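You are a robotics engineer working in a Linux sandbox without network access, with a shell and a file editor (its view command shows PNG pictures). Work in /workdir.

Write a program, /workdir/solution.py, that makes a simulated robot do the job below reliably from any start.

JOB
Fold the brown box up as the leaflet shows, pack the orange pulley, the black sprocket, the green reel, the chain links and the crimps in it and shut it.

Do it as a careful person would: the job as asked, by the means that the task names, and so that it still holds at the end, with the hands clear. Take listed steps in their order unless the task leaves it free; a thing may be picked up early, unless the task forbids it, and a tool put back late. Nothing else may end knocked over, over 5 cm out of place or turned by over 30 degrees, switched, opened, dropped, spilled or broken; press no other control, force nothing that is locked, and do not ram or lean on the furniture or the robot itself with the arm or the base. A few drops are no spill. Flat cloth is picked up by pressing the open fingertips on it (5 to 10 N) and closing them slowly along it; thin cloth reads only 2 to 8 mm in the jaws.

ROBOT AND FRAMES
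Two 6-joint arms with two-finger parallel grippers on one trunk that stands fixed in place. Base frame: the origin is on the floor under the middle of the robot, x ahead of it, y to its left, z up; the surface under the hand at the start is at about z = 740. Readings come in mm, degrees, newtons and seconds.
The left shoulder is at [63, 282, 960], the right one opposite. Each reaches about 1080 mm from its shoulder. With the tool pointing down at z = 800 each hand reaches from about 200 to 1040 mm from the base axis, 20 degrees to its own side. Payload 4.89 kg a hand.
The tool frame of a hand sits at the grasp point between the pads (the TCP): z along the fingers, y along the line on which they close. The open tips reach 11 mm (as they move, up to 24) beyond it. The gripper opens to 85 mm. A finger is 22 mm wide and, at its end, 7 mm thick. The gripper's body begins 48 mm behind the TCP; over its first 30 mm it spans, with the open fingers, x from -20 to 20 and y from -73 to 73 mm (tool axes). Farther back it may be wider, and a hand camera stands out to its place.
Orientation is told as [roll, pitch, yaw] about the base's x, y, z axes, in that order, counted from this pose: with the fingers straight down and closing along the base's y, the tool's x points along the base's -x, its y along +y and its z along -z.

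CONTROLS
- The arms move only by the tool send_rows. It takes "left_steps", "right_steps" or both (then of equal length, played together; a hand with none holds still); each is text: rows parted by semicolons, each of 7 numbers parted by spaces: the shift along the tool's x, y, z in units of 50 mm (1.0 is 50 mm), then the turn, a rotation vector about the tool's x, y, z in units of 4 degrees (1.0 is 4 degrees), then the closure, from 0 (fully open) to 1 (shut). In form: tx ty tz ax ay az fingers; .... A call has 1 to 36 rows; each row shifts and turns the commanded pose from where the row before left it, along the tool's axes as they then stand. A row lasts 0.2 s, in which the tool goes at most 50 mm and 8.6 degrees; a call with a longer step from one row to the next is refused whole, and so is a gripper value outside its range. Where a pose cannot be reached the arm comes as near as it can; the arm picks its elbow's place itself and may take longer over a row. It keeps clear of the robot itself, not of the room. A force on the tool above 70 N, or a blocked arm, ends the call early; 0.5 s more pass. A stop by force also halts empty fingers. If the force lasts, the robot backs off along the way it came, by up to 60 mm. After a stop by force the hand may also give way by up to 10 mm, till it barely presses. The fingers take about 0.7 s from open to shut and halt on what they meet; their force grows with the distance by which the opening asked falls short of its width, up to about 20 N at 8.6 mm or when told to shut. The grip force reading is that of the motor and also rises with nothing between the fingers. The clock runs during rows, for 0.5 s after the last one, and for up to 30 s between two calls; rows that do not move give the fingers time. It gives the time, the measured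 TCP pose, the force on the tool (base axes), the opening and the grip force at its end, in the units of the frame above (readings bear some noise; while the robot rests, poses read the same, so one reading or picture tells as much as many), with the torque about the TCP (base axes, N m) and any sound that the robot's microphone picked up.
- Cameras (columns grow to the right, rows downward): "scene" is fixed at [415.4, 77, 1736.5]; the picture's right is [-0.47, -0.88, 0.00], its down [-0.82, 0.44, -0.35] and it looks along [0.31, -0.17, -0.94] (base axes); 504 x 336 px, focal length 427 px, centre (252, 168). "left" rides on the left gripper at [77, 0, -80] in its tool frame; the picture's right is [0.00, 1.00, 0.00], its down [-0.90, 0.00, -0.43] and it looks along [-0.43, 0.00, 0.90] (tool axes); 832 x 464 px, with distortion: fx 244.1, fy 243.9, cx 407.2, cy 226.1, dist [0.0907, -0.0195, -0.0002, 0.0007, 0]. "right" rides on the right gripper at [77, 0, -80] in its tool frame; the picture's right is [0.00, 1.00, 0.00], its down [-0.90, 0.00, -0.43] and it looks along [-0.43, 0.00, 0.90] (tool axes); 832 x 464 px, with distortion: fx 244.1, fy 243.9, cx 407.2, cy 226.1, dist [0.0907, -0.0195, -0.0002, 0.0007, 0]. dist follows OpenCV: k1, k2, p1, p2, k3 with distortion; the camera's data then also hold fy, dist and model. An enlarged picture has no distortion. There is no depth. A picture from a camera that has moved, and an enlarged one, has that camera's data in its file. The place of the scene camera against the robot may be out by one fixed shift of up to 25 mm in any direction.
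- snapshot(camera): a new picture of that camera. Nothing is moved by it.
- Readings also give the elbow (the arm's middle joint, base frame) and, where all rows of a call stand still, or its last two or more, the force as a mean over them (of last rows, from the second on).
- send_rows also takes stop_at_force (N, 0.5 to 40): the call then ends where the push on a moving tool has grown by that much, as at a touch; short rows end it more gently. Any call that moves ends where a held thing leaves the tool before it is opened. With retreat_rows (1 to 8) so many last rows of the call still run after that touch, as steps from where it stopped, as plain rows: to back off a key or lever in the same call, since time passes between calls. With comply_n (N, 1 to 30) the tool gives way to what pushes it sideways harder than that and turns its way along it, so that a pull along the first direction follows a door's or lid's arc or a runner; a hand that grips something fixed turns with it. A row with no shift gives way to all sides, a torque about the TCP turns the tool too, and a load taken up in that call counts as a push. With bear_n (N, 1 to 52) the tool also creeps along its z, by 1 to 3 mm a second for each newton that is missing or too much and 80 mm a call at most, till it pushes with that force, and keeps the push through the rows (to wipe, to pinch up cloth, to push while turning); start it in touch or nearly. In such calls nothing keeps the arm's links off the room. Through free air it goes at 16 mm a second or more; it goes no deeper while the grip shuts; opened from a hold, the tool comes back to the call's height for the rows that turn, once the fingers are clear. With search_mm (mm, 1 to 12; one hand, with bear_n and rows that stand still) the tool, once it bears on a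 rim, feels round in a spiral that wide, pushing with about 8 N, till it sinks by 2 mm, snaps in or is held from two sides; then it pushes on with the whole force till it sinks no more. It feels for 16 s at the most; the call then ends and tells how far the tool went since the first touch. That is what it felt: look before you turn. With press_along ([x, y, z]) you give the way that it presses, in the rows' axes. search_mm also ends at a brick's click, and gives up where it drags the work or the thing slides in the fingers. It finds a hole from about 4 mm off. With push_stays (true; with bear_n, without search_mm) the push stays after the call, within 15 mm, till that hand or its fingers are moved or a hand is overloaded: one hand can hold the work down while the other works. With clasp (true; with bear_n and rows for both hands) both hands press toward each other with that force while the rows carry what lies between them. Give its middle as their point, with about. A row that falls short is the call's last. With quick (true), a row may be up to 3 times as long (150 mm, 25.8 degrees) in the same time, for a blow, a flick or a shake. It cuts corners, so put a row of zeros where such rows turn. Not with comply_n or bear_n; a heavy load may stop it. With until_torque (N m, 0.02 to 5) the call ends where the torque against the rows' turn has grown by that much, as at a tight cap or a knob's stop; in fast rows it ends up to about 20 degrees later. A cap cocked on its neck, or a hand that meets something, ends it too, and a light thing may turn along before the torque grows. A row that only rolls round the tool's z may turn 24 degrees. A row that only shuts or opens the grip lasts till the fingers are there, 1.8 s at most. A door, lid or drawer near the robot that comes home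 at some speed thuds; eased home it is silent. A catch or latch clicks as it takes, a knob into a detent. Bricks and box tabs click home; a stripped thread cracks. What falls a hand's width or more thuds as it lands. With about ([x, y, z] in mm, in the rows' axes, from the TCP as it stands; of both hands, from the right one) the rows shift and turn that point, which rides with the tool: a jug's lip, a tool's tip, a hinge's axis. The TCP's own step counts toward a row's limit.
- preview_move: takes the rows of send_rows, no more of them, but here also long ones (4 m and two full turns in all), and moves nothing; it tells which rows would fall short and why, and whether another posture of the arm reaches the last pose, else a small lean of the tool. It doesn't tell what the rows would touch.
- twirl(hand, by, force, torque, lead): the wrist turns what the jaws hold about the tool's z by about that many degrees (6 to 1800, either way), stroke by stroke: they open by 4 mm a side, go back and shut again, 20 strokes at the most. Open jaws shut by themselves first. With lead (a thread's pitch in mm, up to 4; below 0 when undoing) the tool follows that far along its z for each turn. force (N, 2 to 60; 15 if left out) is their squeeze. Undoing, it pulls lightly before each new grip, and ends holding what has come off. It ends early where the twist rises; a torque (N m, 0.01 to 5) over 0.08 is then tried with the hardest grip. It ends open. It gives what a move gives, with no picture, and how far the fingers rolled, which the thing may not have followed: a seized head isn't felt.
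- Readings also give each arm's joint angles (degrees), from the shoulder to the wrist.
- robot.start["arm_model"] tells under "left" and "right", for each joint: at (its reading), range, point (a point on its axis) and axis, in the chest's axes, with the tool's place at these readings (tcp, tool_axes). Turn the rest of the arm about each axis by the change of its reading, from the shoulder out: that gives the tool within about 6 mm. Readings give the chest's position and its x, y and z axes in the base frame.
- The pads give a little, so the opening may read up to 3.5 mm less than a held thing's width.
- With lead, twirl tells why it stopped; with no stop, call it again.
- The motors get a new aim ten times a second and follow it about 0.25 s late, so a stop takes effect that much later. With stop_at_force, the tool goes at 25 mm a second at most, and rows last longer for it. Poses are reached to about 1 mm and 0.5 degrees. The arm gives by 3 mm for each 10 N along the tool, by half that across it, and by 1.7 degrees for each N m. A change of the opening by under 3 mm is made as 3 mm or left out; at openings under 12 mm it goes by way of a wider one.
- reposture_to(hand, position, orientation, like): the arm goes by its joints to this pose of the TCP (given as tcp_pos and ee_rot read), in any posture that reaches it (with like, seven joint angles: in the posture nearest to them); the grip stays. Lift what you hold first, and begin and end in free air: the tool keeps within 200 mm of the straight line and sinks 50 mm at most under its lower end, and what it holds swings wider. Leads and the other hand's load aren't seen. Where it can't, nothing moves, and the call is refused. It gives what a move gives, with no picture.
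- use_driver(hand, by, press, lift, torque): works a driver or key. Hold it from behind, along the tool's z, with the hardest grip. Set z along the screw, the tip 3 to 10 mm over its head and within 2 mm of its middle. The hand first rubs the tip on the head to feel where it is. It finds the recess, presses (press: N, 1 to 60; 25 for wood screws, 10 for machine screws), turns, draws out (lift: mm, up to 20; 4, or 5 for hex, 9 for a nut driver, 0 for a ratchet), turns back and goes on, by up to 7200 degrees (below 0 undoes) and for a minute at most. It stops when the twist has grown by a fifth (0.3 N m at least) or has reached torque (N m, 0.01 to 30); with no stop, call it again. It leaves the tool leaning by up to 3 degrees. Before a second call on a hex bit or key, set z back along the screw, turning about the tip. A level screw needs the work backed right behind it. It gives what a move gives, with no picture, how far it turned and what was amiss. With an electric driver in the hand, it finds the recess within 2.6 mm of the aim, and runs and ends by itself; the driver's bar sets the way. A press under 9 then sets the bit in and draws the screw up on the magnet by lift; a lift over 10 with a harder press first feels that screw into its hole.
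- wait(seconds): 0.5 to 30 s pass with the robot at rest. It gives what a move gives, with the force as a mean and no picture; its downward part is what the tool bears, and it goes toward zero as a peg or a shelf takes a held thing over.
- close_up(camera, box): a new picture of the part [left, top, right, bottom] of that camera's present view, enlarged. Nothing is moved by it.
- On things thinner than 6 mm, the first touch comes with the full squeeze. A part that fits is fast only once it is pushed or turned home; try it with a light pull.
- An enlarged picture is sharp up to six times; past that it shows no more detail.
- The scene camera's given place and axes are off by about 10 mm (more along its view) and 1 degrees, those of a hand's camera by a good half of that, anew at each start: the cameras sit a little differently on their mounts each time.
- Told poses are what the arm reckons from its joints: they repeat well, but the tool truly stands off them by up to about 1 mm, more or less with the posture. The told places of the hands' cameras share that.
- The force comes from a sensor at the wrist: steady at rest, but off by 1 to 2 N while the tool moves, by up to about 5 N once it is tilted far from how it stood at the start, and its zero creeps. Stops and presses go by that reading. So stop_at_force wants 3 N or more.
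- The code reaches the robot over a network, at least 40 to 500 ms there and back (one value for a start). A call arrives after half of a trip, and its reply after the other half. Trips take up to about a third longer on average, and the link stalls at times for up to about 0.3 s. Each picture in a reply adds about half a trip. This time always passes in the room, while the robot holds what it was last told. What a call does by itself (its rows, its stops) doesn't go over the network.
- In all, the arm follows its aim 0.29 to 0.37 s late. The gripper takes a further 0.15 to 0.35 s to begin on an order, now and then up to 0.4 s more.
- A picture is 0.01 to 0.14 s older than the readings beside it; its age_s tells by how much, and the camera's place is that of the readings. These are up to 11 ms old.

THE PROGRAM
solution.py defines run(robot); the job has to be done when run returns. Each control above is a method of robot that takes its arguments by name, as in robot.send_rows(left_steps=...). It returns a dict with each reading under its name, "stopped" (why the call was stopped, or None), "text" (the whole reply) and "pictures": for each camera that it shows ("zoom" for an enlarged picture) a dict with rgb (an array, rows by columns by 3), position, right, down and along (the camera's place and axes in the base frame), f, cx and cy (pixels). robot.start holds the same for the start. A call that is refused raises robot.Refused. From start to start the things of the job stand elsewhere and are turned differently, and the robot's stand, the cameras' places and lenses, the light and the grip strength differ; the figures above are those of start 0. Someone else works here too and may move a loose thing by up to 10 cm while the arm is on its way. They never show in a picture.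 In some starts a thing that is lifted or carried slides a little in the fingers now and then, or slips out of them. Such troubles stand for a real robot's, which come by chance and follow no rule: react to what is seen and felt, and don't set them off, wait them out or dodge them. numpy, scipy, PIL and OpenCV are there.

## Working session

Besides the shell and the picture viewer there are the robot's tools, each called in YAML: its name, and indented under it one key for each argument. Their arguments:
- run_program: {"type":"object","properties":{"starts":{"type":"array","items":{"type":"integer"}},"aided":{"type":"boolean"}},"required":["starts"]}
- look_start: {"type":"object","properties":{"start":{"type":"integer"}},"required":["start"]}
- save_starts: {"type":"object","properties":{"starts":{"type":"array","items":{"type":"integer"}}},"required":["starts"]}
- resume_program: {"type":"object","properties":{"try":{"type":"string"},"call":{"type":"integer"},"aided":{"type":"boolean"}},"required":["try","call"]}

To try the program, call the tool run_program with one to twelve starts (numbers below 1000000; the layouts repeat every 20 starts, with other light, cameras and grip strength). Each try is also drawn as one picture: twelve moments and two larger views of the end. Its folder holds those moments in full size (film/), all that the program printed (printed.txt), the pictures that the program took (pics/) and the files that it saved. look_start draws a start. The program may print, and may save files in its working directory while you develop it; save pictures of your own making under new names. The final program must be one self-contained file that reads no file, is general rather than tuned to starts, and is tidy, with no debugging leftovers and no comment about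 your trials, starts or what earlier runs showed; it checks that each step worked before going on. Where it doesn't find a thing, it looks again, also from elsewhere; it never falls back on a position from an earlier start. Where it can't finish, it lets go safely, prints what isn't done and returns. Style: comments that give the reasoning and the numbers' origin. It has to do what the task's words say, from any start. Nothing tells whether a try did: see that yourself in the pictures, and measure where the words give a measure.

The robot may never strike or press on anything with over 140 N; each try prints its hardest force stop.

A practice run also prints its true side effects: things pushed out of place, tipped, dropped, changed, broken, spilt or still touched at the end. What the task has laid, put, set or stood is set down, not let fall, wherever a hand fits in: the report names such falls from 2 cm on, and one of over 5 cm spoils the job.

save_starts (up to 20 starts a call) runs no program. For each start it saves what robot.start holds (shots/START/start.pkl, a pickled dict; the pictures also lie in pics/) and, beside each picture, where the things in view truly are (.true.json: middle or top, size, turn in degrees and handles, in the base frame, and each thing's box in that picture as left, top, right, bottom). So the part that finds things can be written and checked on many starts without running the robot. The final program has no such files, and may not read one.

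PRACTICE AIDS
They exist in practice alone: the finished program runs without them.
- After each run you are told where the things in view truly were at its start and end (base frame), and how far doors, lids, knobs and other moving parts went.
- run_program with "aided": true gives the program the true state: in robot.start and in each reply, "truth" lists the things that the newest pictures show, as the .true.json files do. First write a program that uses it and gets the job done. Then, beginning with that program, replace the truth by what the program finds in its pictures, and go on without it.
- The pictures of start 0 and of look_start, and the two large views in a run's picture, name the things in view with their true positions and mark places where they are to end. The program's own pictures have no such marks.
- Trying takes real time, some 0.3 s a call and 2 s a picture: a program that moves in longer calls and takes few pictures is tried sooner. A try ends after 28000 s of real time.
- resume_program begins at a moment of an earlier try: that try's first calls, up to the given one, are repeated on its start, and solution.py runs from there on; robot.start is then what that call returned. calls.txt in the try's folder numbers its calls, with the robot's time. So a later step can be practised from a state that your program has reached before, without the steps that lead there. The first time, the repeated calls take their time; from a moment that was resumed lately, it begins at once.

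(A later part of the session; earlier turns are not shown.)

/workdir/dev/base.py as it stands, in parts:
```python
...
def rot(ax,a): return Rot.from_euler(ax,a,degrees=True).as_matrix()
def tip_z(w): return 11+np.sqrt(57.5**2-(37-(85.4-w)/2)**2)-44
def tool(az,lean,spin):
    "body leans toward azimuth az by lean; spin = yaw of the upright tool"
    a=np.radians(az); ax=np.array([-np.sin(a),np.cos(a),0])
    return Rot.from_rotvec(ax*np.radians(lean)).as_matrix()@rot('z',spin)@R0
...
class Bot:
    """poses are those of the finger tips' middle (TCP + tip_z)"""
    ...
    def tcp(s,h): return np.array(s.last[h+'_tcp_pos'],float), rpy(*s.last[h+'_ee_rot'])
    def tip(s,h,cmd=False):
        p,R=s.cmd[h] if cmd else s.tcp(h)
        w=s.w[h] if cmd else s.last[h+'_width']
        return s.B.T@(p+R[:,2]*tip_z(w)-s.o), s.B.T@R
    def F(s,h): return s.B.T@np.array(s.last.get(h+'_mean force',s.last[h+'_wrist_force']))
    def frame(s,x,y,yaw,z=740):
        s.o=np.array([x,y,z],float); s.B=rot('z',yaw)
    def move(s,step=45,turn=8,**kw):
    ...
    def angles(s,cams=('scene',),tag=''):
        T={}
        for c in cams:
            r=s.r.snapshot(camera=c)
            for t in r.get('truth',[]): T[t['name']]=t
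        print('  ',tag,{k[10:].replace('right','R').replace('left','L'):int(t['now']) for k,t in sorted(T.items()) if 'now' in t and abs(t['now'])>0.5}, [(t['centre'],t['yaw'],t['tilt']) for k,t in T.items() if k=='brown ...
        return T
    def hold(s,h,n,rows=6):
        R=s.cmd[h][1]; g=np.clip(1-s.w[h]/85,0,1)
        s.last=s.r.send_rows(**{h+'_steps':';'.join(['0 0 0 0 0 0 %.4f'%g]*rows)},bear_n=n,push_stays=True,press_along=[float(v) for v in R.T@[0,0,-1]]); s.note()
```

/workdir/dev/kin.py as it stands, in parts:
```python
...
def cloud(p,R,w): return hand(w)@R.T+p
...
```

View /workdir/start0/pics/000_scene.png

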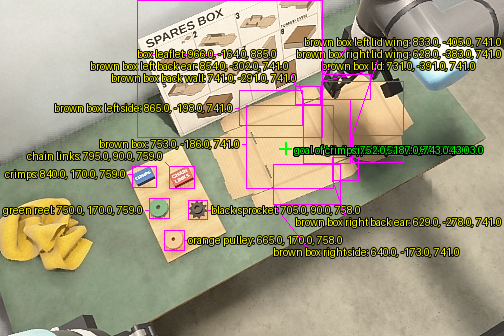

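```bash
cd /workdir; ls pics runs/002_start0 runs/002_start0/pics runs/014_start3 runs/014_start3/*; cat runs/014_start3/printed.txt | head -80; cat runs/014_start3/calls.txt | head -50; cat solution.py | sed -n '/^def test/,$p'
```

```text
runs/014_start3/calls.txt
runs/014_start3/film.png
runs/014_start3/printed.txt
runs/014_start3/solution.py

pics:
all_scene.png
leaf.png
o1.png
o2.png

runs/002_start0:
calls.txt
film
film.png
pics
printed.txt
solution.py

runs/002_start0/pics:
000_left.json
000_left.png
000_right.json
000_right.png
000_scene.json
000_scene.png
002_right.json
002_right.png
003_zoom.json
003_zoom.png
004_zoom.json
004_zoom.png
005_zoom.json
005_zoom.png
006_zoom.json
006_zoom.png
008_right.json
008_right.png
011_right.json
011_right.png
013_right.json
013_right.png

runs/014_start3:
calls.txt
film
film.png
pics
printed.txt
solution.py

runs/014_start3/film:
00_19s.png
01_21s.png
02_29s.png
03_34s.png
04_36s.png
05_41s.png
06_49s.png
07_55s.png
08_61s.png
09_66s.png
10_72s.png
11_72s.png

runs/014_start3/pics:
018_scene.json
018_scene.png
029_scene.json
029_scene.png
040_scene.json
040_scene.png
056_scene.json
056_scene.png
    {} [([672.0, -191.0, 741.0], -178.0, 0)]
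k 0.5 pre 11 half 11 z0 -4.0 0: 53.5 -4.2 F 46 13 | 6: 53.1 -4.7 F 42 -1 | 12: 53.2 -4.2 F 40 -12 | 18: 53.2 -3.9 F 41 -22 | 24: 31.7 15.6 F 0 -0
    {} [([672.0, -191.0, 741.0], -178.0, 0)]
k 0 pre 9 half 11 z0 -3.9 0: 53.7 -4.4 F 42 10 | 6: 53.7 -4.3 F 38 -0 | 12: 53.7 -4.3 F 38 -15 | 18: 53.7 -2.3 F 39 -20 | 24: 33.6 15.9 F 1 0
    {} [([672.0, -191.0, 741.0], -178.0, 0)]
k 0 pre 11 half 7.5 z0 -0.9 0: 43.6 1.6 F 20 0 | 6: 42.9 6.0 F 19 0 | 12: 42.0 10.9 F 18 0 | 18: 40.1 16.5 F 16 1 | 24: 37.9 21.2 F 16 3 | 30: 34.9 26.2 F 14 4 | 36: 31.7 30.8 F 12 3 | 42: 27.9 34.8 F 10 4
    {'L side': 20} [([671.0, -192.0, 741.0], -179.0, 0)]
                                                                                                                                                                                                                                                                                                                                                                                                                                                                                                                                                                                                                                                                                                                                                                                                                                                                                                                                                                                                                                                                                                                                                                                                                                                                                                                                                                                                                                                                                                                                                            
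1 0.1 s snapshot
2 2.3 s send_rows
3 3.9 s send_rows
4 7.5 s send_rows
5 9.9 s send_rows
6 12.1 s send_rows
7 12.2 s snapshot
8 14.1 s send_rows
9 15.7 s send_rows
10 16.9 s send_rows
11 19.3 s send_rows
12 21.3 s send_rows
13 21.4 s snapshot
14 23.4 s send_rows
15 26.3 s send_rows
16 28.5 s send_rows
17 29.9 s send_rows
18 31.3 s send_rows
19 32.7 s send_rows
20 34.1 s send_rows
21 36.1 s send_rows
22 36.2 s snapshot
23 37.3 s send_rows
24 39.3 s send_rows
25 41.5 s send_rows
26 42.9 s send_rows
27 44.3 s send_rows
28 45.7 s send_rows
29 47.1 s send_rows
30 48.9 s send_rows
31 49.0 s snapshot
32 53.9 s send_rows
33 55.1 s send_rows
34 57.1 s send_rows
35 59.5 s send_rows
36 60.9 s send_rows
37 62.3 s send_rows
38 63.7 s send_rows
39 65.1 s send_rows
40 66.5 s send_rows
41 67.9 s send_rows
42 69.3 s send_rows
43 71.5 s send_rows
44 71.6 s snapshot
def test(b,h,f,k,pre,half=11,top=42,zlo=0.0):
    L=f.L
    def pose(sc,zc,back=0):
        R=tool(f.az,back,f.spin); ax=0 if half==11 else 1
        n=R[:,ax]*np.sign(R[:,ax]@f.e); return (f.c+f.e*sc+UP*zc+half*n,R,0)
    def cor():
        p,R=b.tip(h); ax=0 if half==11 else 1
        n=R[:,ax]*np.sign(R[:,ax]@f.e); q=p-half*n-f.c; return np.array([q@f.e,q[2]])
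    b.move(**{h:pose(L+9,10)},step=25); b.move(**{h:pose(L+9,-4)},step=2.5,stop_at_force=4)
    z0=cor()[1]+zlo
    b.move(**{h:pose(L-pre,z0)},step=3); out=[(0,*cor(),-(-b.F(h)@f.e),b.F(h)[2])]
    for a in range(6,top+1,6):
        b.move(**{h:pose(L*cosd(a)-pre,z0+L*sind(a),k*a)},step=2); out.append((a,*cor(),b.F(h)@f.e,b.F(h)[2]))
        if b.F(h)@f.e<3: break
    print('k',k,'pre',pre,'half',half,'z0 %.1f'%z0,' | '.join('%d: %.1f %.1f F %.0f %.0f'%o for o in out))
    c=cor(); b.move(**{h:[pose(L+4,c[1]+1,k*a),pose(L+15,c[1]+1)]},step=6); locate(b)
def run(robot):
    b=Bot(robot); locate(b); h='right'
    f=Flap((-89,0),180,48,0)
    test(b,h,f,0.5,11)
    test(b,h,f,0,9,top=54)
    b.move(right=[([-150,-130,110],tool(0,0,0)),([140,-130,110],tool(0,0,90)),([160,0,40],)])
    f=Flap((89,0),0,48,90)
    test(b,h,f,0,11,half=7.5)
    print(' '*1500)
```

View /workdir/pics/leaf.png

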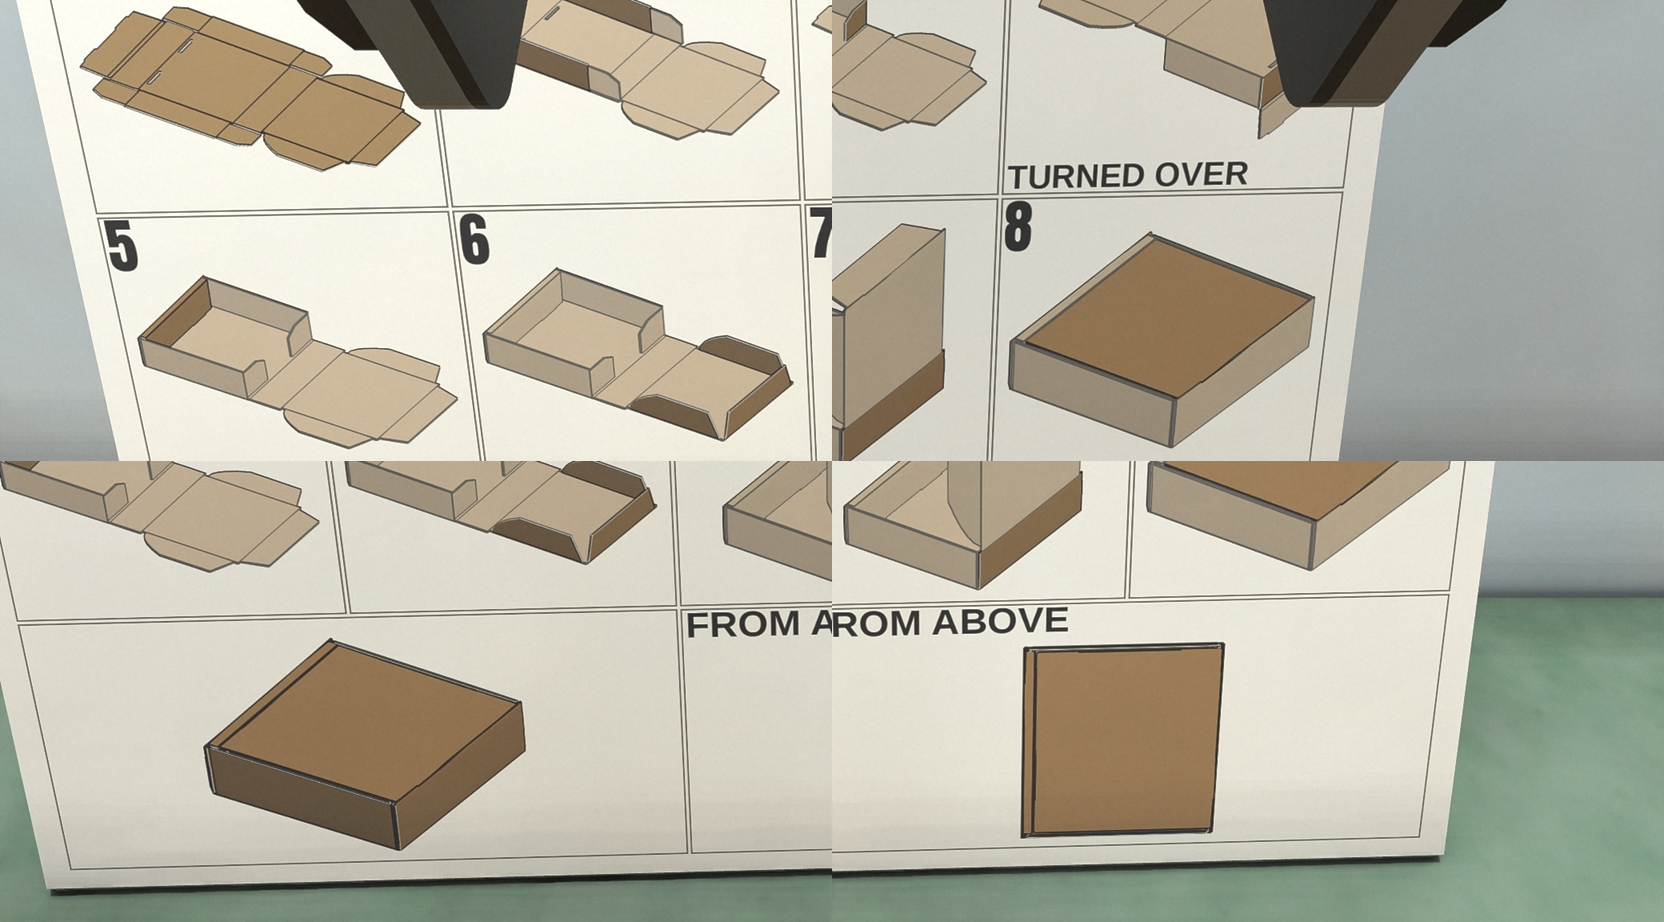

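View /workdir/pics/o1.png

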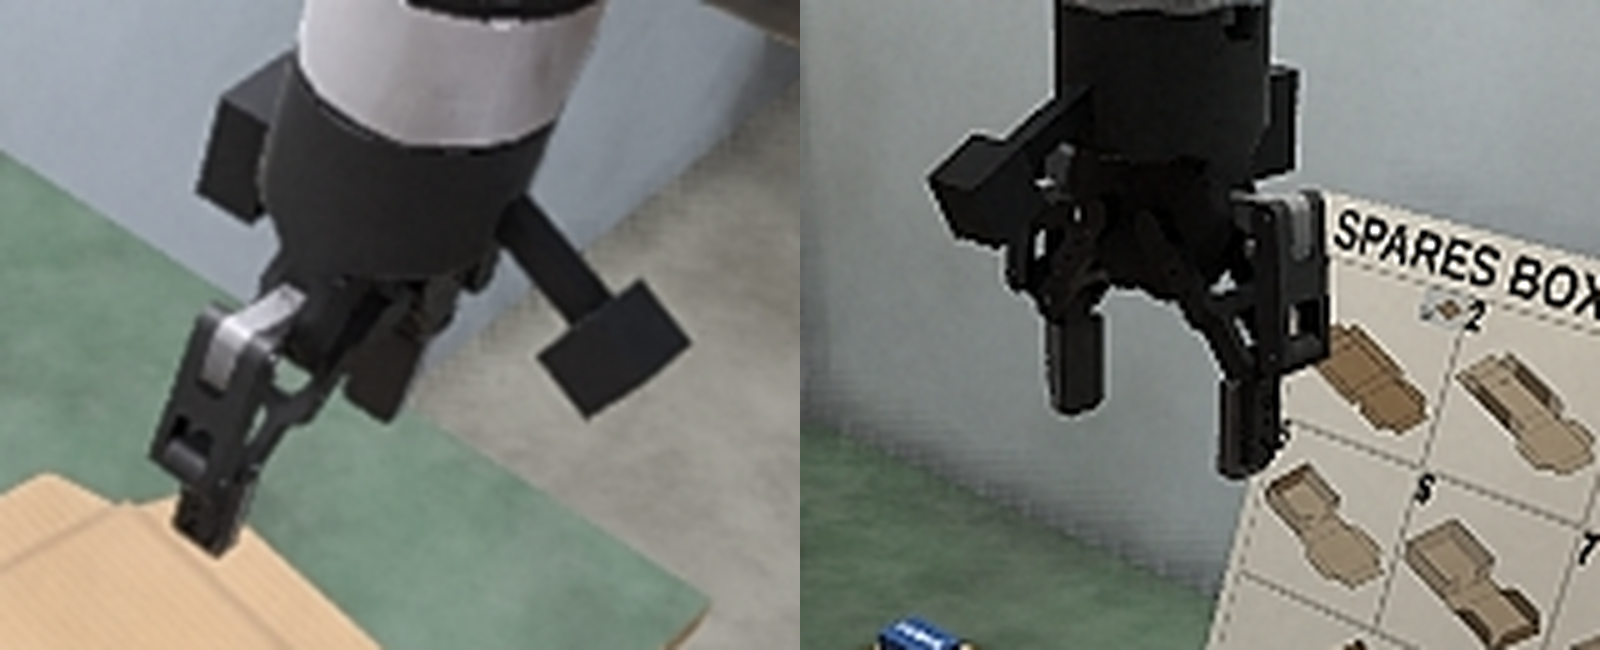

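View /workdir/pics/all_scene.png

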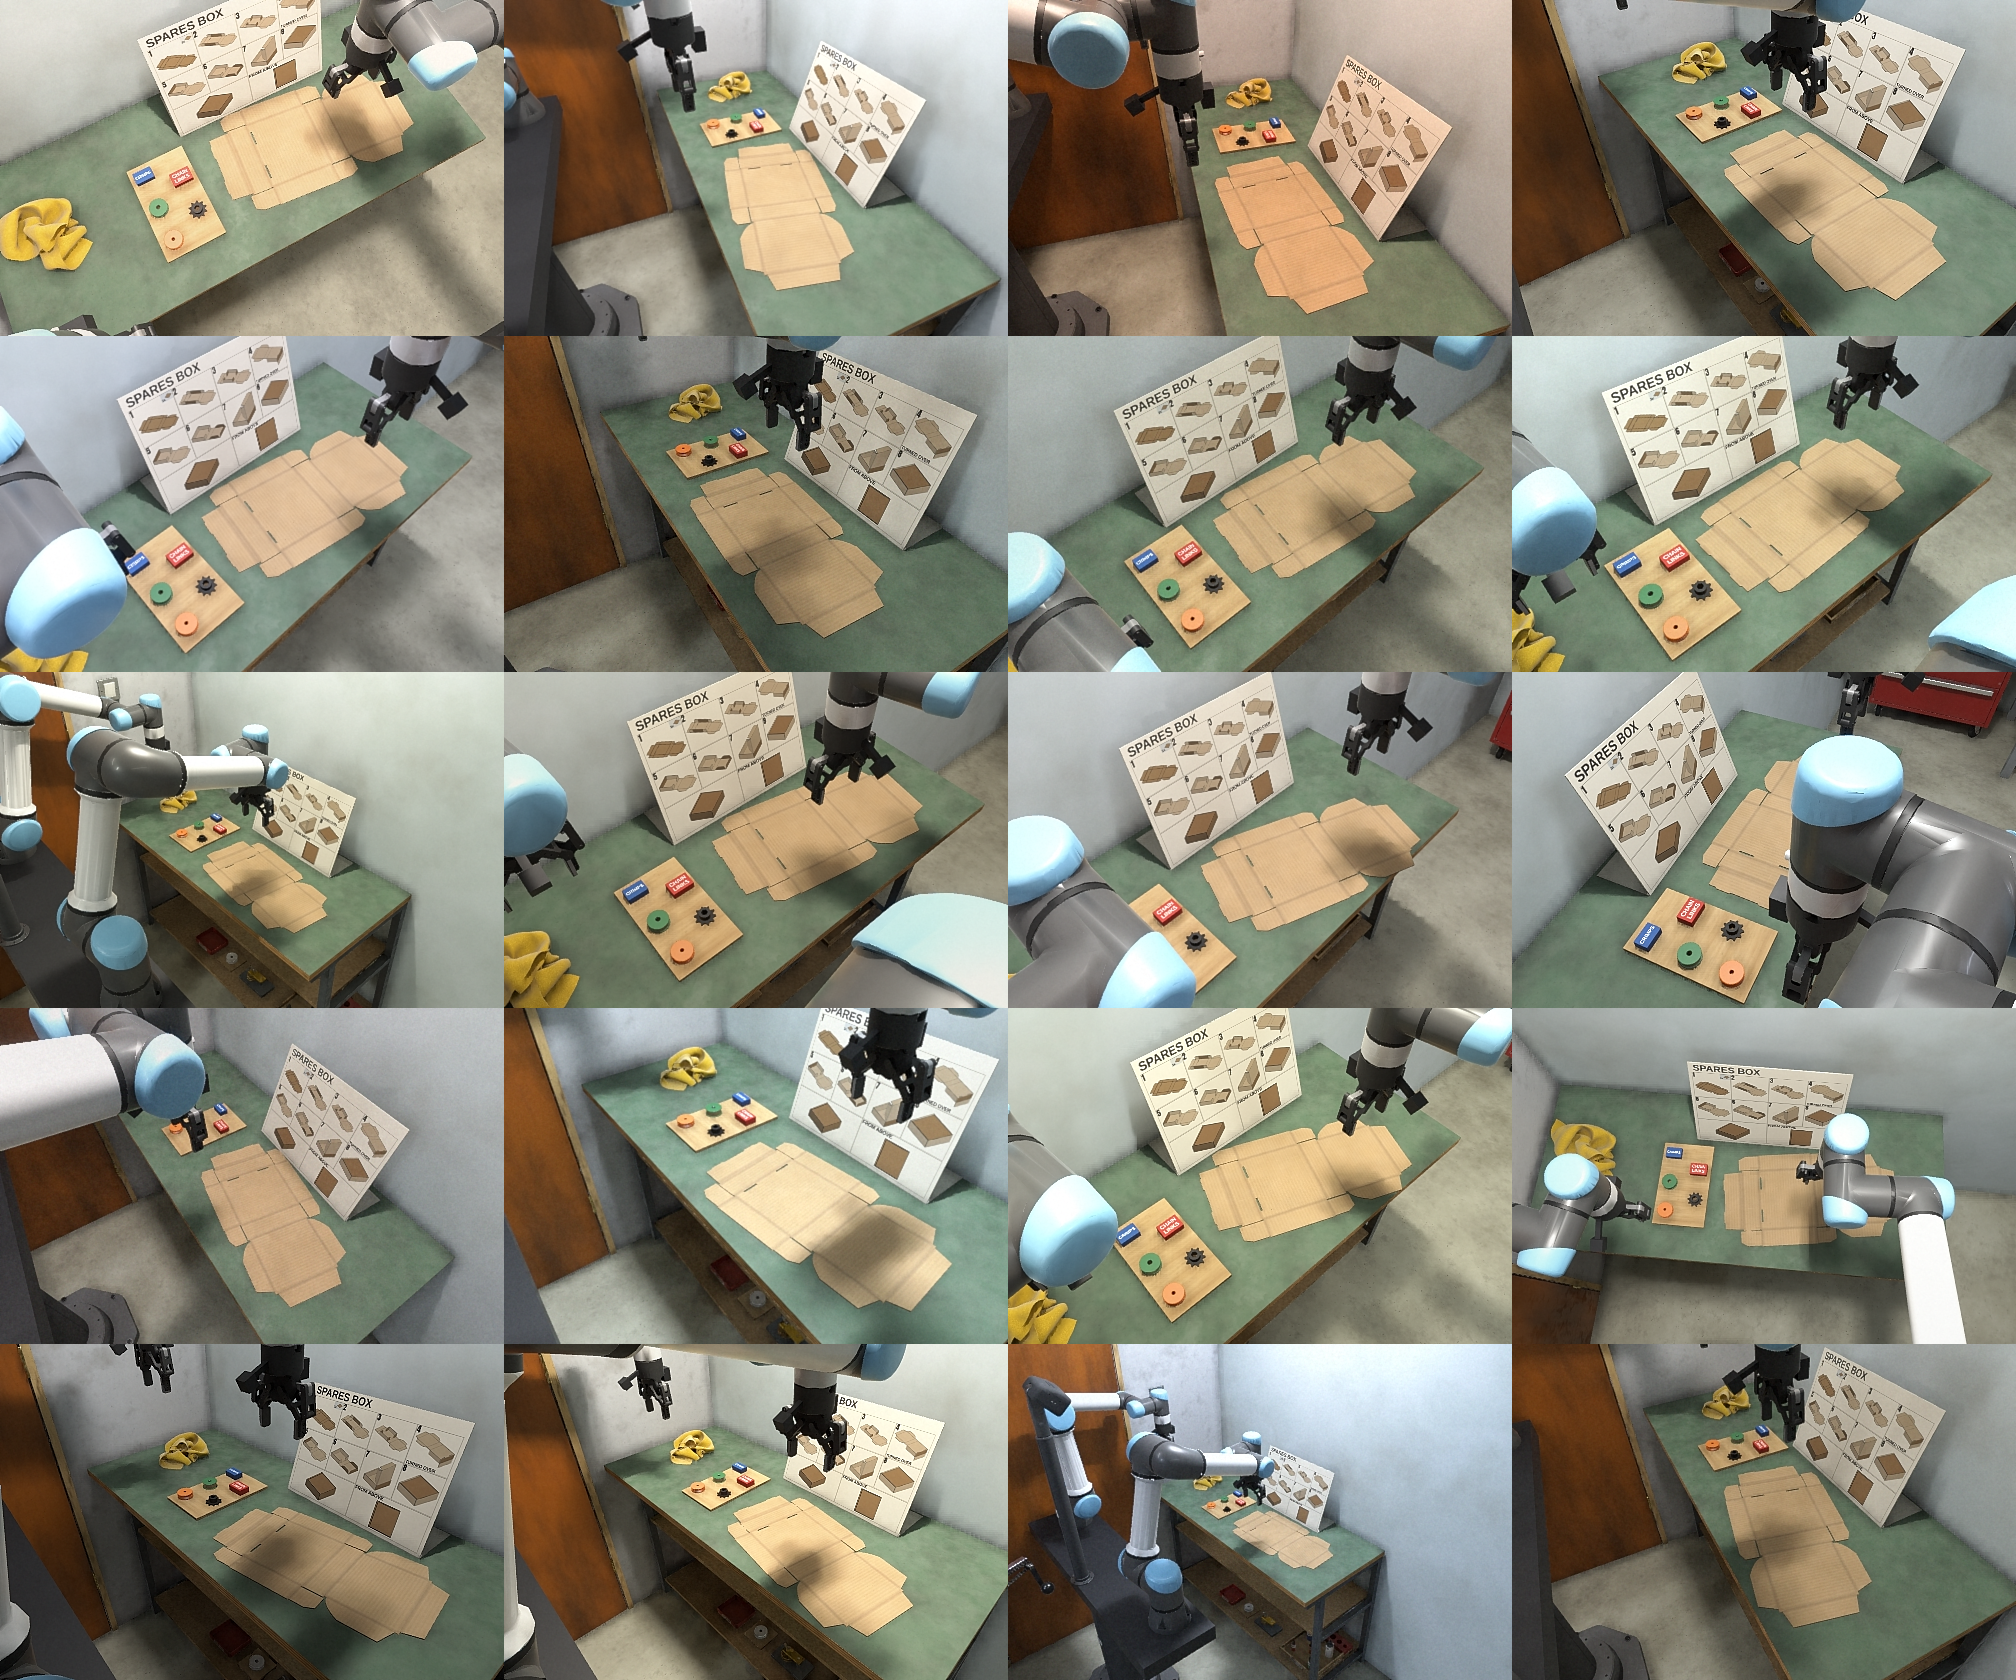

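View /workdir/runs/014_start3/film.png

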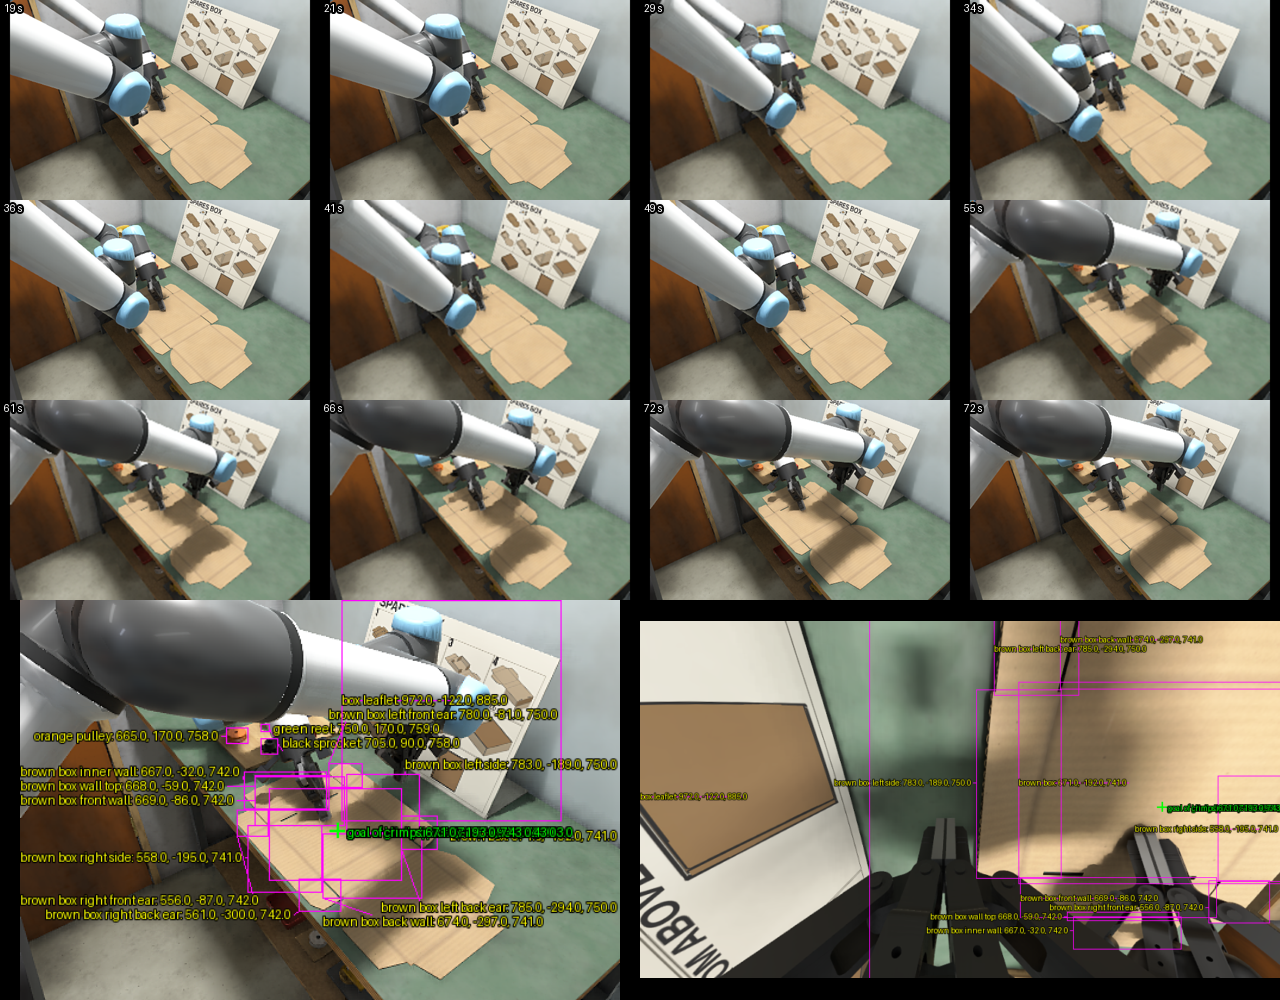

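```bash
cd /workdir; python3 -c "
import json
d=json.load(open('shots/0/pics/000_scene.true.json'))
print([k for k in d]); 
for t in d['things']:
    print({k:v for k,v in t.items() if k not in('box',)})
" | cut -c1-330; sed -n '/^def run/,$p' runs/011_start3/solution.py; cat runs/011_start3/printed.txt | cut -c1-200 | head -30
```

```text
['time_s', 'things']
{'name': 'brown box', 'centre': [753.0, -186.0, 741.0], 'size': [178.0, 163.0, 3.0], 'yaw': 174.0, 'tilt': 0, 'foot_top_z': [740.0, 743.0]}
{'name': 'orange pulley', 'centre': [665.0, 170.0, 758.0], 'size': [44.0, 43.0, 16.0], 'yaw': -90.0, 'tilt': 0, 'foot_top_z': [750.0, 766.0]}
{'name': 'brown box inside', 'top': [752.0, -187.0, 743.0], 'size': [151.0, 126.0], 'yaw': 174.0}
{'name': 'black sprocket', 'centre': [705.0, 90.0, 758.0], 'size': [39.0, 45.0, 17.0], 'yaw': -90.0, 'tilt': 0, 'foot_top_z': [750.0, 767.0]}
{'name': 'green reel', 'centre': [750.0, 170.0, 759.0], 'size': [44.0, 44.0, 18.0], 'yaw': -90.0, 'tilt': 0, 'foot_top_z': [750.0, 768.0]}
{'name': 'chain links', 'centre': [795.0, 90.0, 759.0], 'size': [50.0, 34.0, 18.0], 'yaw': -90.0, 'tilt': 0, 'foot_top_z': [750.0, 768.0]}
{'name': 'crimps', 'centre': [840.0, 170.0, 759.0], 'size': [46.0, 30.0, 18.0], 'yaw': -90.0, 'tilt': 0, 'foot_top_z': [750.0, 768.0]}
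{'name': 'brown box back wall', 'centre': [741.0, -291.0, 741.0], 'moves': 'turns', 'axis': [-0.99, 0.11, 0.0], 'pivot': [744.0, -267.0, 741.0], 'now': -0.0, 'shut_open': [90.0, 0.0]}
{'name': 'brown box lid', 'centre': [731.0, -391.0, 741.0], 'moves': 'turns', 'axis': [-0.99, 0.11, 0.0], 'pivot': [739.0, -314.0, 741.0], 'now': 0.0, 'shut_open': [90.0, 0.0]}
{'name': 'brown box right back ear', 'centre': [629.0, -278.0, 741.0], 'handles': [[631.0, -299.0, 741.0]], 'moves': 'turns', 'axis': [-0.99, 0.11, 0.0], 'pivot': [631.0, -251.0, 741.0], 'now': 0.0, 'shut_open': [90.0, 0.0]}
{'name': 'brown box right lid wing', 'centre': [628.0, -383.0, 741.0], 'handles': [[613.0, -392.0, 741.0]], 'moves': 'turns', 'axis': [0.11, 0.99, 0.0], 'pivot': [647.0, -382.0, 741.0], 'now': 0.0, 'shut_open': [90.0, 0.0]}
{'name': 'brown box left back ear', 'centre': [854.0, -302.0, 741.0], 'handles': [[842.0, -322.0, 741.0]], 'moves': 'turns', 'axis': [-0.99, 0.11, 0.0], 'pivot': [857.0, -275.0, 741.0], 'now': 0.0, 'shut_open': [90.0, 0.0]}
{'name': 'brown box right side', 'centre': [640.0, -173.0, 741.0], 'moves': 'turns', 'axis': [0.11, 0.99, 0.0], 'pivot': [664.0, -176.0, 741.0], 'now': 0.0, 'shut_open': [90.0, 0.0]}
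{'name': 'brown box left lid wing', 'centre': [833.0, -405.0, 741.0], 'handles': [[845.0, -417.0, 741.0]], 'moves': 'turns', 'axis': [-0.11, -0.99, 0.0], 'pivot': [815.0, -400.0, 741.0], 'now': 0.0, 'shut_open': [90.0, 0.0]}
{'name': 'brown box left side', 'centre': [865.0, -198.0, 741.0], 'moves': 'turns', 'axis': [-0.11, -0.99, 0.0], 'pivot': [841.0, -195.0, 741.0], 'now': 0.0, 'shut_open': [90.0, 0.0]}
{'name': 'box leaflet', 'centre': [966.0, -164.0, 885.0], 'size': [420.0, 136.0, 290.0], 'yaw': -90.0, 'tilt': 0, 'foot_top_z': [740.0, 1030.0]}
def run(robot):
    b=Bot(robot); locate(b)
    RL=tool(85,42,-40)
    b.move(right=([0,-35,40],tool(0,0,0),85),left=([-80,260,220],tool(85,15,-40),0))
    b.move(right=([0,-35,4],),step=10)
    b.frame(660,-190,0)
    b.move(right=[(b.tip('right',True)[0]+[0,0,-0.001*i],) for i in range(5)]+[([0,-35,4],tool(0,0,0))],step=10,bear_n=8)
    print(b.tip('right')[0]); unpress(b,'right',60); b.move(right=([-150,-60,100],None,0))
    locate(b); print(b.o)
    b.move(left=([0,80,100],RL,0))
    press(b,'left',(0,22),RL,40,pre=(5,0))
    f=Flap((-89,0),180,48,0)
    lift(b,'right',f); locate(b)
    over(b,'right',f,135,side=15,along=25); b.angles(); away(b,'right',f,25,15,25); b.angles()
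    b.move(right=[([-60,-130,110],tool(0,0,0)),([140,-130,110],),([155,0,40],)])
    f=Flap((89,0),0,48,0)
    lift(b,'right',f); locate(b)
    over(b,'right',f,150,back=15,side=-15,along=-25); b.angles(); away(b,'right',f,15,-15,-25); b.angles()
    print(' '*1500)
    {} [([745.0, -199.0, 741.0], -180.0, 0)]
[  1.2 -34.5   2. ]
    {} [([672.0, -191.0, 742.0], -178.0, 0)]
[ 671.7 -191.3  740. ]
press left [-8.6  3.2 29.4] -> [-7.8  0.8 40.2] [-0.1 22.2  7.2]
lift: corner [-17.3  27.1] r 32.2 F [-0.3 -0.5 -0.6]
    {} [([672.0, -191.0, 741.0], -178.0, 0)]
over: corner [-27.2  29.1] F [ 0.6 -1.7 -0.1]
    {} [([672.0, -191.0, 741.0], -178.0, 0)]
    {} [([672.0, -191.0, 741.0], -178.0, 0)]
lift: corner [-2.9 29.6] r 29.7 F [ 0.9 -0.   0.1]
    {} [([672.0, -192.0, 741.0], -178.0, 0)]
over: corner [-32.8  21.8] F [0.5 0.3 1. ]
    {} [([672.0, -192.0, 741.0], -178.0, 0)]
    {} [([672.0, -192.0, 741.0], -178.0, 0)]
                                                                                                                                                                                                        
```

```bash
cd /workdir; cat > dev/model.py <<'EOF'
def mirror(poly): return [(-u,v) for u,v in poly][::-1]
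def rect(u0,u1,v0,v1): return [(u0,v0),(u1,v0),(u1,v1),(u0,v1)]
# name: (parent, point on the crease, direction away from it, outline)
PANELS={'base':(None,None,None,rect(-89,89,-81.5,81.5)),
 'front wall':('base',(0,81.5),(0,1),rect(-90.5,90.5,81.5,130.4)),
 'wall top':('front wall',(0,130.4),(0,1),rect(-86,86,130.4,136.5)),
 'inner wall':('wall top',(0,136.5),(0,1),[(-86,136.5),(86,136.5),(83,182.4),(66,182.4),(64,185.4),(33,185.4),(31,182.4),(-31,182.4),(-33,185.4),(-64,185.4),(-66,182.4),(-83,182.4)]),
 'back wall':('base',(0,-81.5),(0,-1),rect(-89,89,-130.3,-81.5)),
 'lid':('back wall',(0,-130.3),(0,-1),rect(-85,85,-283,-130.3)),
 'lid flap':('lid',(0,-283),(0,-1),[(-68,-321),(68,-321),(80,-283),(-80,-283)])}
for _n,_s in (('left',1),('right',-1)):
    _m=(lambda p:p) if _s>0 else mirror
    PANELS[_n+' side']=('base',(89*_s,0),(_s,0),_m(rect(89,137,-78.5,78.5)))
    PANELS[_n+' front ear']=(_n+' side',(0,78.5),(0,1),_m([(91.5,78.5),(135,78.5),(135,118),(124.5,137.7),(91.5,137.7)]))
    PANELS[_n+' back ear']=(_n+' side',(0,-78.5),(0,-1),_m([(92.3,-134),(125,-134),(135,-115),(135,-78.5),(92.3,-78.5)]))
    PANELS[_n+' lid wing']=('lid',(85*_s,0),(_s,0),_m([(85,-276),(125,-261),(125,-180),(117,-165),(108,-152),(101,-144),(93,-138.8),(85,-137.3)]))
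def placed(name,ang):
    "rotation and shift that take a panel from the flat blank to its place"
    parent,c,e,_=PANELS[name]
    if parent is None: return np.eye(3),np.zeros(3)
    R,t=placed(parent,ang); c=np.array([c[0],c[1],1.5])
    Q=Rot.from_rotvec(np.radians(ang.get(name,0))*np.array([e[1],-e[0],0.])).as_matrix()
    return R@Q,R@(c-Q@c)+t
def outline(name,ang,z=1.5):
    R,t=placed(name,ang); p=np.array(PANELS[name][3],float)
    return np.c_[p,np.full(len(p),z)]@R.T+t
EOF
cat > dev/prim.py <<'EOF'
def sind(a): return np.sin(np.radians(a))
def cosd(a): return np.cos(np.radians(a))
def unit(a): return np.array([cosd(a),sind(a),0.])
UP=np.array([0,0,1.])
def locate(b,cams=('scene',),tag=''):
    T=b.angles(cams,tag)
    M={'':(0,0),' left side':(89,0),' right side':(-89,0),' back wall':(0,-81.5),' front wall':(0,81.5)}
    A=[];Bq=[]
    for k,m in M.items():
        t=T.get('brown box'+k)
        if t: A.append(m); Bq.append(t.get('pivot',t['centre'])[:2])
    if len(A)<3:
        print('poor frame',len(A))
        if 'brown box' in T: t=T['brown box']; b.frame(*t['centre'][:2],t['yaw']%360-180)
        return T
    A=np.array(A,float);Bq=np.array(Bq); a=A-A.mean(0); c=Bq-Bq.mean(0)
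    yaw=np.degrees(np.arctan2((a[:,0]*c[:,1]-a[:,1]*c[:,0]).sum(),(a*c).sum()))
    o=Bq.mean(0)-rot('z',yaw)[:2,:2]@A.mean(0); b.frame(o[0],o[1],yaw)
    return T
def low(R,w=0):
    "height of the tips' middle over their lowest corner"
    return 11*abs(R[2,0])+(w/2+7.5)*abs(R[2,1])
def press(b,h,uv,R,n,w=0,top=3):
    z=top+low(R,w)
    b.move(**{h:[([uv[0],uv[1],z+8],R,w),([uv[0],uv[1],z+4],),([uv[0],uv[1],z+0.5],)]},step=25)
    b.hold(h,n,14)
    b.cmd[h]=b.tcp(h)
    print('press',h,b.F(h),b.tip(h)[0])
def unpress(b,h,dz=15):
    b.cmd[h]=b.tcp(h); p=b.tip(h,True)[0]
    b.move(**{h:(p+[0,0,dz],)},step=8)
def drag(b,h,x,y,yaw,at=(0,-35),spin=0,n=10):
    b.move(**{h:[([*at,40],tool(0,0,spin),85),([*at,10],),([*at,4],)]},step=25)
    b.frame(x,y,yaw)
    p=b.tip(h,True)[0]
    b.move(**{h:[(p+[0,0,-0.001*i],) for i in range(10)]+[([*at,p[2]],tool(0,0,spin))]},step=10,turn=2,bear_n=n)
    unpress(b,h,40)
class Flap:
    "crease through c, flap points to azimuth az, length L; the fingers close along az"
    def __init__(s,c,az,L,spin): s.c=np.array([c[0],c[1],0.]); s.az=az; s.e=unit(az); s.t=unit(az+90); s.L=L; s.spin=spin
    def pose(s,sc,zc,back=0,along=0):
        R=tool(s.az,back,s.spin); n=R[:,1]*np.sign(R[:,1]@s.e)
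        return (s.c+s.e*sc+UP*zc+s.t*along+7.5*n,R,0)
    def corner(s,b,h):
        p,R=b.tip(h); n=R[:,1]*np.sign(R[:,1]@s.e); q=p-7.5*n-s.c
        return np.array([q@s.e,q[2]])
def lift(b,h,f,pre=10,top=48):
    L=f.L
    b.move(**{h:[f.pose(L+7,25),f.pose(L+7,6)]},step=25); b.move(**{h:f.pose(L+7,-4)},step=2.5,stop_at_force=4)
    z0=f.corner(b,h)[1]
    b.move(**{h:f.pose(L-pre,z0)},step=3); F=b.F(h)@f.e; c0=f.corner(b,h)
    b.move(**{h:[f.pose(L*cosd(a)-pre*min(1,1.5-a/60),z0+L*sind(a)*(1-0.15*(a/48)**3)) for a in np.arange(2.4,top+0.1,2.4)]},step=5)
    print('lift: z0 %.1f'%z0,c0,'F %.0f'%F,'->',f.corner(b,h),'F',b.F(h))
def over(b,h,f,ang,r=None,back=0,a0=60):
    r=r or f.L-10; path=[]
    for a in list(np.arange(a0,ang-4,10))+[ang]:
        k=min(1,max(0,(a-80)/40))
        if a<90: path.append(f.pose(f.L*cosd(a)+1.5*sind(a),min(r,f.L*sind(a)-10)))
        else: path.append(f.pose(r*cosd(a)+1.5*sind(a),1.5+r*sind(a)-1.5*cosd(a),back*k))
    b.move(**{h:path},step=7); print('over: corner',f.corner(b,h),'F',b.F(h))
def away(b,h,f,back=0):
    r=f.L-10
    b.move(**{h:[f.pose(-12,r,back),f.pose(-4,f.L+12,back),f.pose(0,f.L+20,0)]},step=10)
def ear(b,h,su,sv,spin,r=30,z=18,close=7):
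    "su: +1 far side, -1 near; sv: +1 front, -1 back"
    R=tool(0,0,spin)
    def pose(cu,cv,zz=z,w=None):
        # cu: inner finger's pad face, cv: its edge nearest the box's middle
        w=max(0,108-cu) if w is None else w
        return ([su*(cu+w/2),sv*(cv+11),zz],R,w)
    b.move(**{h:[pose(118,78.5+r,75),pose(118,78.5+r)]},step=25)
    path=[]
    for e in range(-15,91,15): path.append(pose(90.5-r*sind(e)+7.5,78.5+r*cosd(e)+1.5*sind(e)))
    path.append(pose(89-r,80))
    for e in range(105,151,15): path.append(pose(89-r*sind(e)+1.5*cosd(e),78.5+r*cosd(e)+1.5*sind(e)))
    b.move(**{h:path},step=7)
    print('ear F',b.F(h)); b.angles(('scene',h))
    b.move(**{h:[pose(88.5-close/2,78.5-r-8,w=close)]*4},step=4)
    print('ear F',b.F(h),b.last[h+'_width'],b.last[h+'_grasp_force']); b.angles(('scene',h))
    b.move(**{h:[pose(75,78.5-r-8,w=32),pose(75,78.5-r-8,75,w=32)]},step=12)
EOF
cat > dev/exp.py <<'EOF'
def run(robot):
    b=Bot(robot); locate(b)
    RL=tool(85,42,-40)
    b.move(right=([0,-35,60],tool(0,0,0),85),left=([-80,260,220],tool(85,15,-40),0))
    drag(b,'right',697,-185,0); b.move(right=([-150,-60,100],tool(0,0,90),0))
    locate(b); print(b.o)
    b.move(left=([0,80,100],RL,0))
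    press(b,'left',(0,22),RL,48); locate(b)
    f=Flap((-89,-20),180,48,90)
    lift(b,'right',f); b.angles()
    over(b,'right',f,135); b.angles(); away(b,'right',f); locate(b)
    b.move(right=[([-90,-100,90],),([140,-100,90],)])
    f=Flap((89,-20),0,48,90)
    lift(b,'right',f); b.angles()
    over(b,'right',f,135); b.angles(); away(b,'right',f); locate(b)
    ear(b,'right',1,-1,90); locate(b,('scene','right'))
    b.move(right=[([90,-110,90],),([-100,-110,90],)])
    ear(b,'right',-1,-1,90); locate(b,('scene','right'))
    print(' '*1500)
EOF
cat > dev/mk.sh <<'EOF'
#!/bin/sh
cd /workdir; cat dev/base.py dev/model.py dev/prim.py dev/exp.py > solution.py
EOF
chmod +x dev/mk.sh; dev/mk.sh; python3 dev/fake.py solution.py 3 697 -185 0 | grep '!!'
python3 -c "
exec(open('dev/base.py').read())
R=tool(85,42,-40); tip=np.array([0,22,10.]); print('cam',tip-R[:,2]*24+R@[77,0,-80]); print(R)"
```

```text
cam [-53.9 129.5  57.7]
[[-0.8  0.6 -0.1]
 [ 0.5  0.6 -0.7]
 [-0.4 -0.5 -0.7]]
```

```bash
cd /workdir; cat > dev/chk.py <<'EOF'
import sys; sys.path.insert(0,'/workdir/dev')
from kin import *
exec(open('/workdir/dev/base.py').read()); exec(open('/workdir/dev/model.py').read()); exec(open('/workdir/dev/prim.py').read())
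from matplotlib.path import Path
def surf(ang,names):
    out=[]
    for n in names:
        p=np.array(PANELS[n][3],float); g=np.mgrid[p[:,0].min():p[:,0].max()+1:3,p[:,1].min():p[:,1].max()+1:3].reshape(2,-1).T
        g=g[[cv2.pointPolygonTest(p.astype(np.float32),tuple(map(float,x)),True)>-0.5 for x in g]]
        R,t=placed(n,ang); out.append(np.c_[g,np.full(len(g),1.5)]@R.T+t)
    return np.vstack(out)
def hc(tip,R,w): return cloud(np.array(tip,float)-R[:,2]*tip_z(w),R,w)
def dist(A,B): return cKDTree(A).query(B)[0].min()
EOF
sed -i '/matplotlib/d' dev/chk.py
python3 - <<'EOF'
exec(open('/workdir/dev/chk.py').read())
names=[n for n in PANELS if 'side' in n or 'ear' in n]
S=np.vstack([surf({'left side':a,'right side':a},names) for a in (75,90,105,120,140)])
Rr=tool(0,0,90)
RH=np.vstack([hc([s*u,v,z],Rr,w) for s in(1,-1) for u,v,z,w in((144,-20,0,0),(95,-20,35,0),(68,-20,28,0),(85,-60,18,45),(88,-52,18,7),(91,-52,18,33))])
for lean in (30,36,42):
  for spin in (-40,-20,0,20,40):
    R=tool(90,lean,spin); C=hc([0,22,3+low(R)],R,0)
    far=C[np.linalg.norm(C-[0,22,3],axis=1)>45]
    print(lean,spin,'box %.0f hand %.0f floor %.0f'%(dist(S,C),dist(RH,C),far[:,2].min()))
EOF
```

```text
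30 -40 box 16 hand 19 floor 33
30 -20 box 17 hand 18 floor 31
30 0 box 31 hand 19 floor 31
30 20 box 28 hand 2 floor 31
30 40 box 24 hand 0 floor 33
36 -40 box 9 hand 23 floor 29
36 -20 box 10 hand 26 floor 27
36 0 box 25 hand 31 floor 27
36 20 box 27 hand 10 floor 27
36 40 box 21 hand 1 floor 29
42 -40 box 3 hand 27 floor 24
42 -20 box 4 hand 27 floor 22
42 0 box 18 hand 41 floor 22
42 20 box 22 hand 21 floor 22
42 40 box 18 hand 1 floor 24
```

```bash
cd /workdir; sed -i 's/RL=tool(85,42,-40)/RL=tool(90,37,0)/; s/tool(85,15,-40)/tool(90,15,0)/' dev/exp.py; dev/mk.sh; python3 dev/fake.py solution.py 3 697 -185 0 | grep '!!'; echo ok
```

```text
ok
```

run_program:
  starts: [3]
  aided: true

```text
start 3: the program ran to its end; ended at 85 s after 51 calls; force stops 1, the hardest at 70 N; side effects: spares box is still touched; picture: runs/015_start3/film.png
truly, at the start (base frame, mm): brown box middle [745.0, -199.0, 741.0], turned -180.0 degrees; orange pulley middle [665.0, 170.0, 758.0], turned -90.0 degrees; brown box inside top [745.0, -200.0, 743.0], turned -180.0 degrees; black sprocket middle [705.0, 90.0, 758.0], turned -90.0 degrees; green reel middle [750.0, 170.0, 759.0], turned -90.0 degrees; chain links middle [795.0, 90.0, 759.0], turned -90.0 degrees; crimps middle [840.0, 170.0, 759.0], turned -90.0 degrees; brown box right side middle [632.0, -199.0, 741.0], turned to 0.0 degrees (shut 90.0, open 0.0); brown box back wall middle [745.0, -305.0, 741.0], turned to -0.0 degrees (shut 90.0, open 0.0); brown box right back ear middle [632.0, -304.0, 741.0], turned to 0.0 degrees (shut 90.0, open 0.0); brown box front wall middle [745.0, -93.0, 741.0], turned to -0.0 degrees (shut 90.0, open 0.0); brown box right front ear middle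 [631.0, -92.0, 741.0], turned to -0.0 degrees (shut 90.0, open 0.0); brown box wall top middle [744.0, -66.0, 741.0], turned to -0.0 degrees (shut 90.0, open 0.0); brown box left side middle [858.0, -198.0, 741.0], turned to 0.0 degrees (shut 90.0, open 0.0); brown box inner wall middle [744.0, -39.0, 741.0], turned to 0.0 degrees (shut 90.0, open 0.0); brown box left back ear middle [858.0, -304.0, 741.0], turned to 0.0 degrees (shut 90.0, open 0.0)
truly, at the end (base frame, mm): brown box middle [751.0, -141.0, 741.0], turned -174.0 degrees; orange pulley middle [665.0, 170.0, 758.0], turned -90.0 degrees; brown box inside top [751.0, -143.0, 743.0], turned -174.0 degrees; black sprocket middle [705.0, 90.0, 758.0], turned -90.0 degrees; green reel middle [750.0, 170.0, 759.0], turned -90.0 degrees; chain links middle [795.0, 90.0, 759.0], turned -90.0 degrees; crimps middle [840.0, 170.0, 759.0], turned -90.0 degrees; brown box right side middle [647.0, -152.0, 760.0], turned to 51.6 degrees (shut 90.0, open 0.0); brown box right back ear middle [658.0, -257.0, 760.0], turned to -1.5 degrees (shut 90.0, open 0.0); brown box back wall middle [762.0, -247.0, 741.0], turned to 0.0 degrees (shut 90.0, open 0.0); brown box front wall middle [740.0, -36.0, 742.0], turned to 0.0 degrees (shut 90.0, open 0.0); brown box right front ear middle [636.0, -45.0, 760.0], turned to 0.1 degrees (shut 90.0, open 0.0); brown box left side middle [850.0, -131.0, 763.0], turned to 63.5 degrees (shut 90.0, open 0.0); brown box wall top middle [737.0, -9.0, 742.0], turned to 0.0 degrees (shut 90.0, open 0.0); brown box right lid wing middle [670.0, -360.0, 742.0], turned to 0.0 degrees (shut 90.0, open 0.0); brown box inner wall middle [734.0, 18.0, 742.0], turned to 0.0 degrees (shut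 90.0, open 0.0)
truly, parts that move: brown box right side turns from 90 (shut) to 0 (open) degrees: 0 at the start, 0 to 125.3 on the way, 51.6 at the end; brown box back wall turns from 90 (shut) to 0 (open) degrees: -0 at the start, -0 to -0 on the way, 0 at the end; brown box right back ear turns from 90 (shut) to 0 (open) degrees: 0 at the start, -2.1 to 0 on the way, -1.5 at the end; brown box front wall turns from 90 (shut) to 0 (open) degrees: -0 at the start, -0 to 0.1 on the way, 0 at the end; brown box right front ear turns from 90 (shut) to 0 (open) degrees: -0 at the start, -0 to 0.1 on the way, 0.1 at the end; brown box wall top turns from 90 (shut) to 0 (open) degrees: -0 at the start, -0 to -0 on the way, 0 at the end; brown box left side turns from 90 (shut) to 0 (open) degrees: 0 at the start, 0 to 126 on the way, 63.5 at the end; brown box inner wall turns from 90 (shut) to 0 (open) degrees: 0 at the start, 0 to 0 on the way, 0 at the end
07.0, -189.0, 741.0], -179.0, 0)]
lift: z0 -0.9 [44.1  1.2] F 18 -> [29.6 33.4] F [11.3 -2.7  4.1]
    {'L side': 46, 'R side': 63} [([706.0, -189.0, 741.0], -179.0, 0)]
over: corner [-25.8  34.2] F [-1.6 -0.8  9.5]
    {'L side': 126, 'R side': 63} [([706.0, -189.0, 741.0], -179.0, 0)]
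    {'L side': 64, 'R side': 63} [([707.0, -189.0, 741.0], -179.0, 0)]
ear F [ 0.9 -0.6  0.3]
    {'L back ear': 2, 'L side': 79, 'R side': 63} [([711.0, -184.0, 741.0], -175.0, 0)]
ear F [ 8.1 -4.6  0.7] 4.4 13.4
    {'L back ear': 1, 'L side': 92, 'R side': 63} [([710.0, -184.0, 741.0], -175.0, 0)]
    {'L back ear': 1, 'L side': 64, 'R side': 63} [([710.0, -184.0, 741.0], -175.0, 0)]
ear F [-0.6 -4.1  2.4]
    {'L side': 63, 'R back ear': -1, 'R side': 39} [([741.0, -148.0, 741.0], -170.0, 0)]
ear F [-4.3 -4.2  4. ] 7.5 2.0
    {'L side': 63, 'R back ear': -2, 'R side': 29} [([749.0, -143.0, 741.0], -174.0, 0)]
    {'L side': 63, 'R back ear': -1, 'R side': 51} [([751.0, -141.0, 741.0], -174.0, 0)]
```

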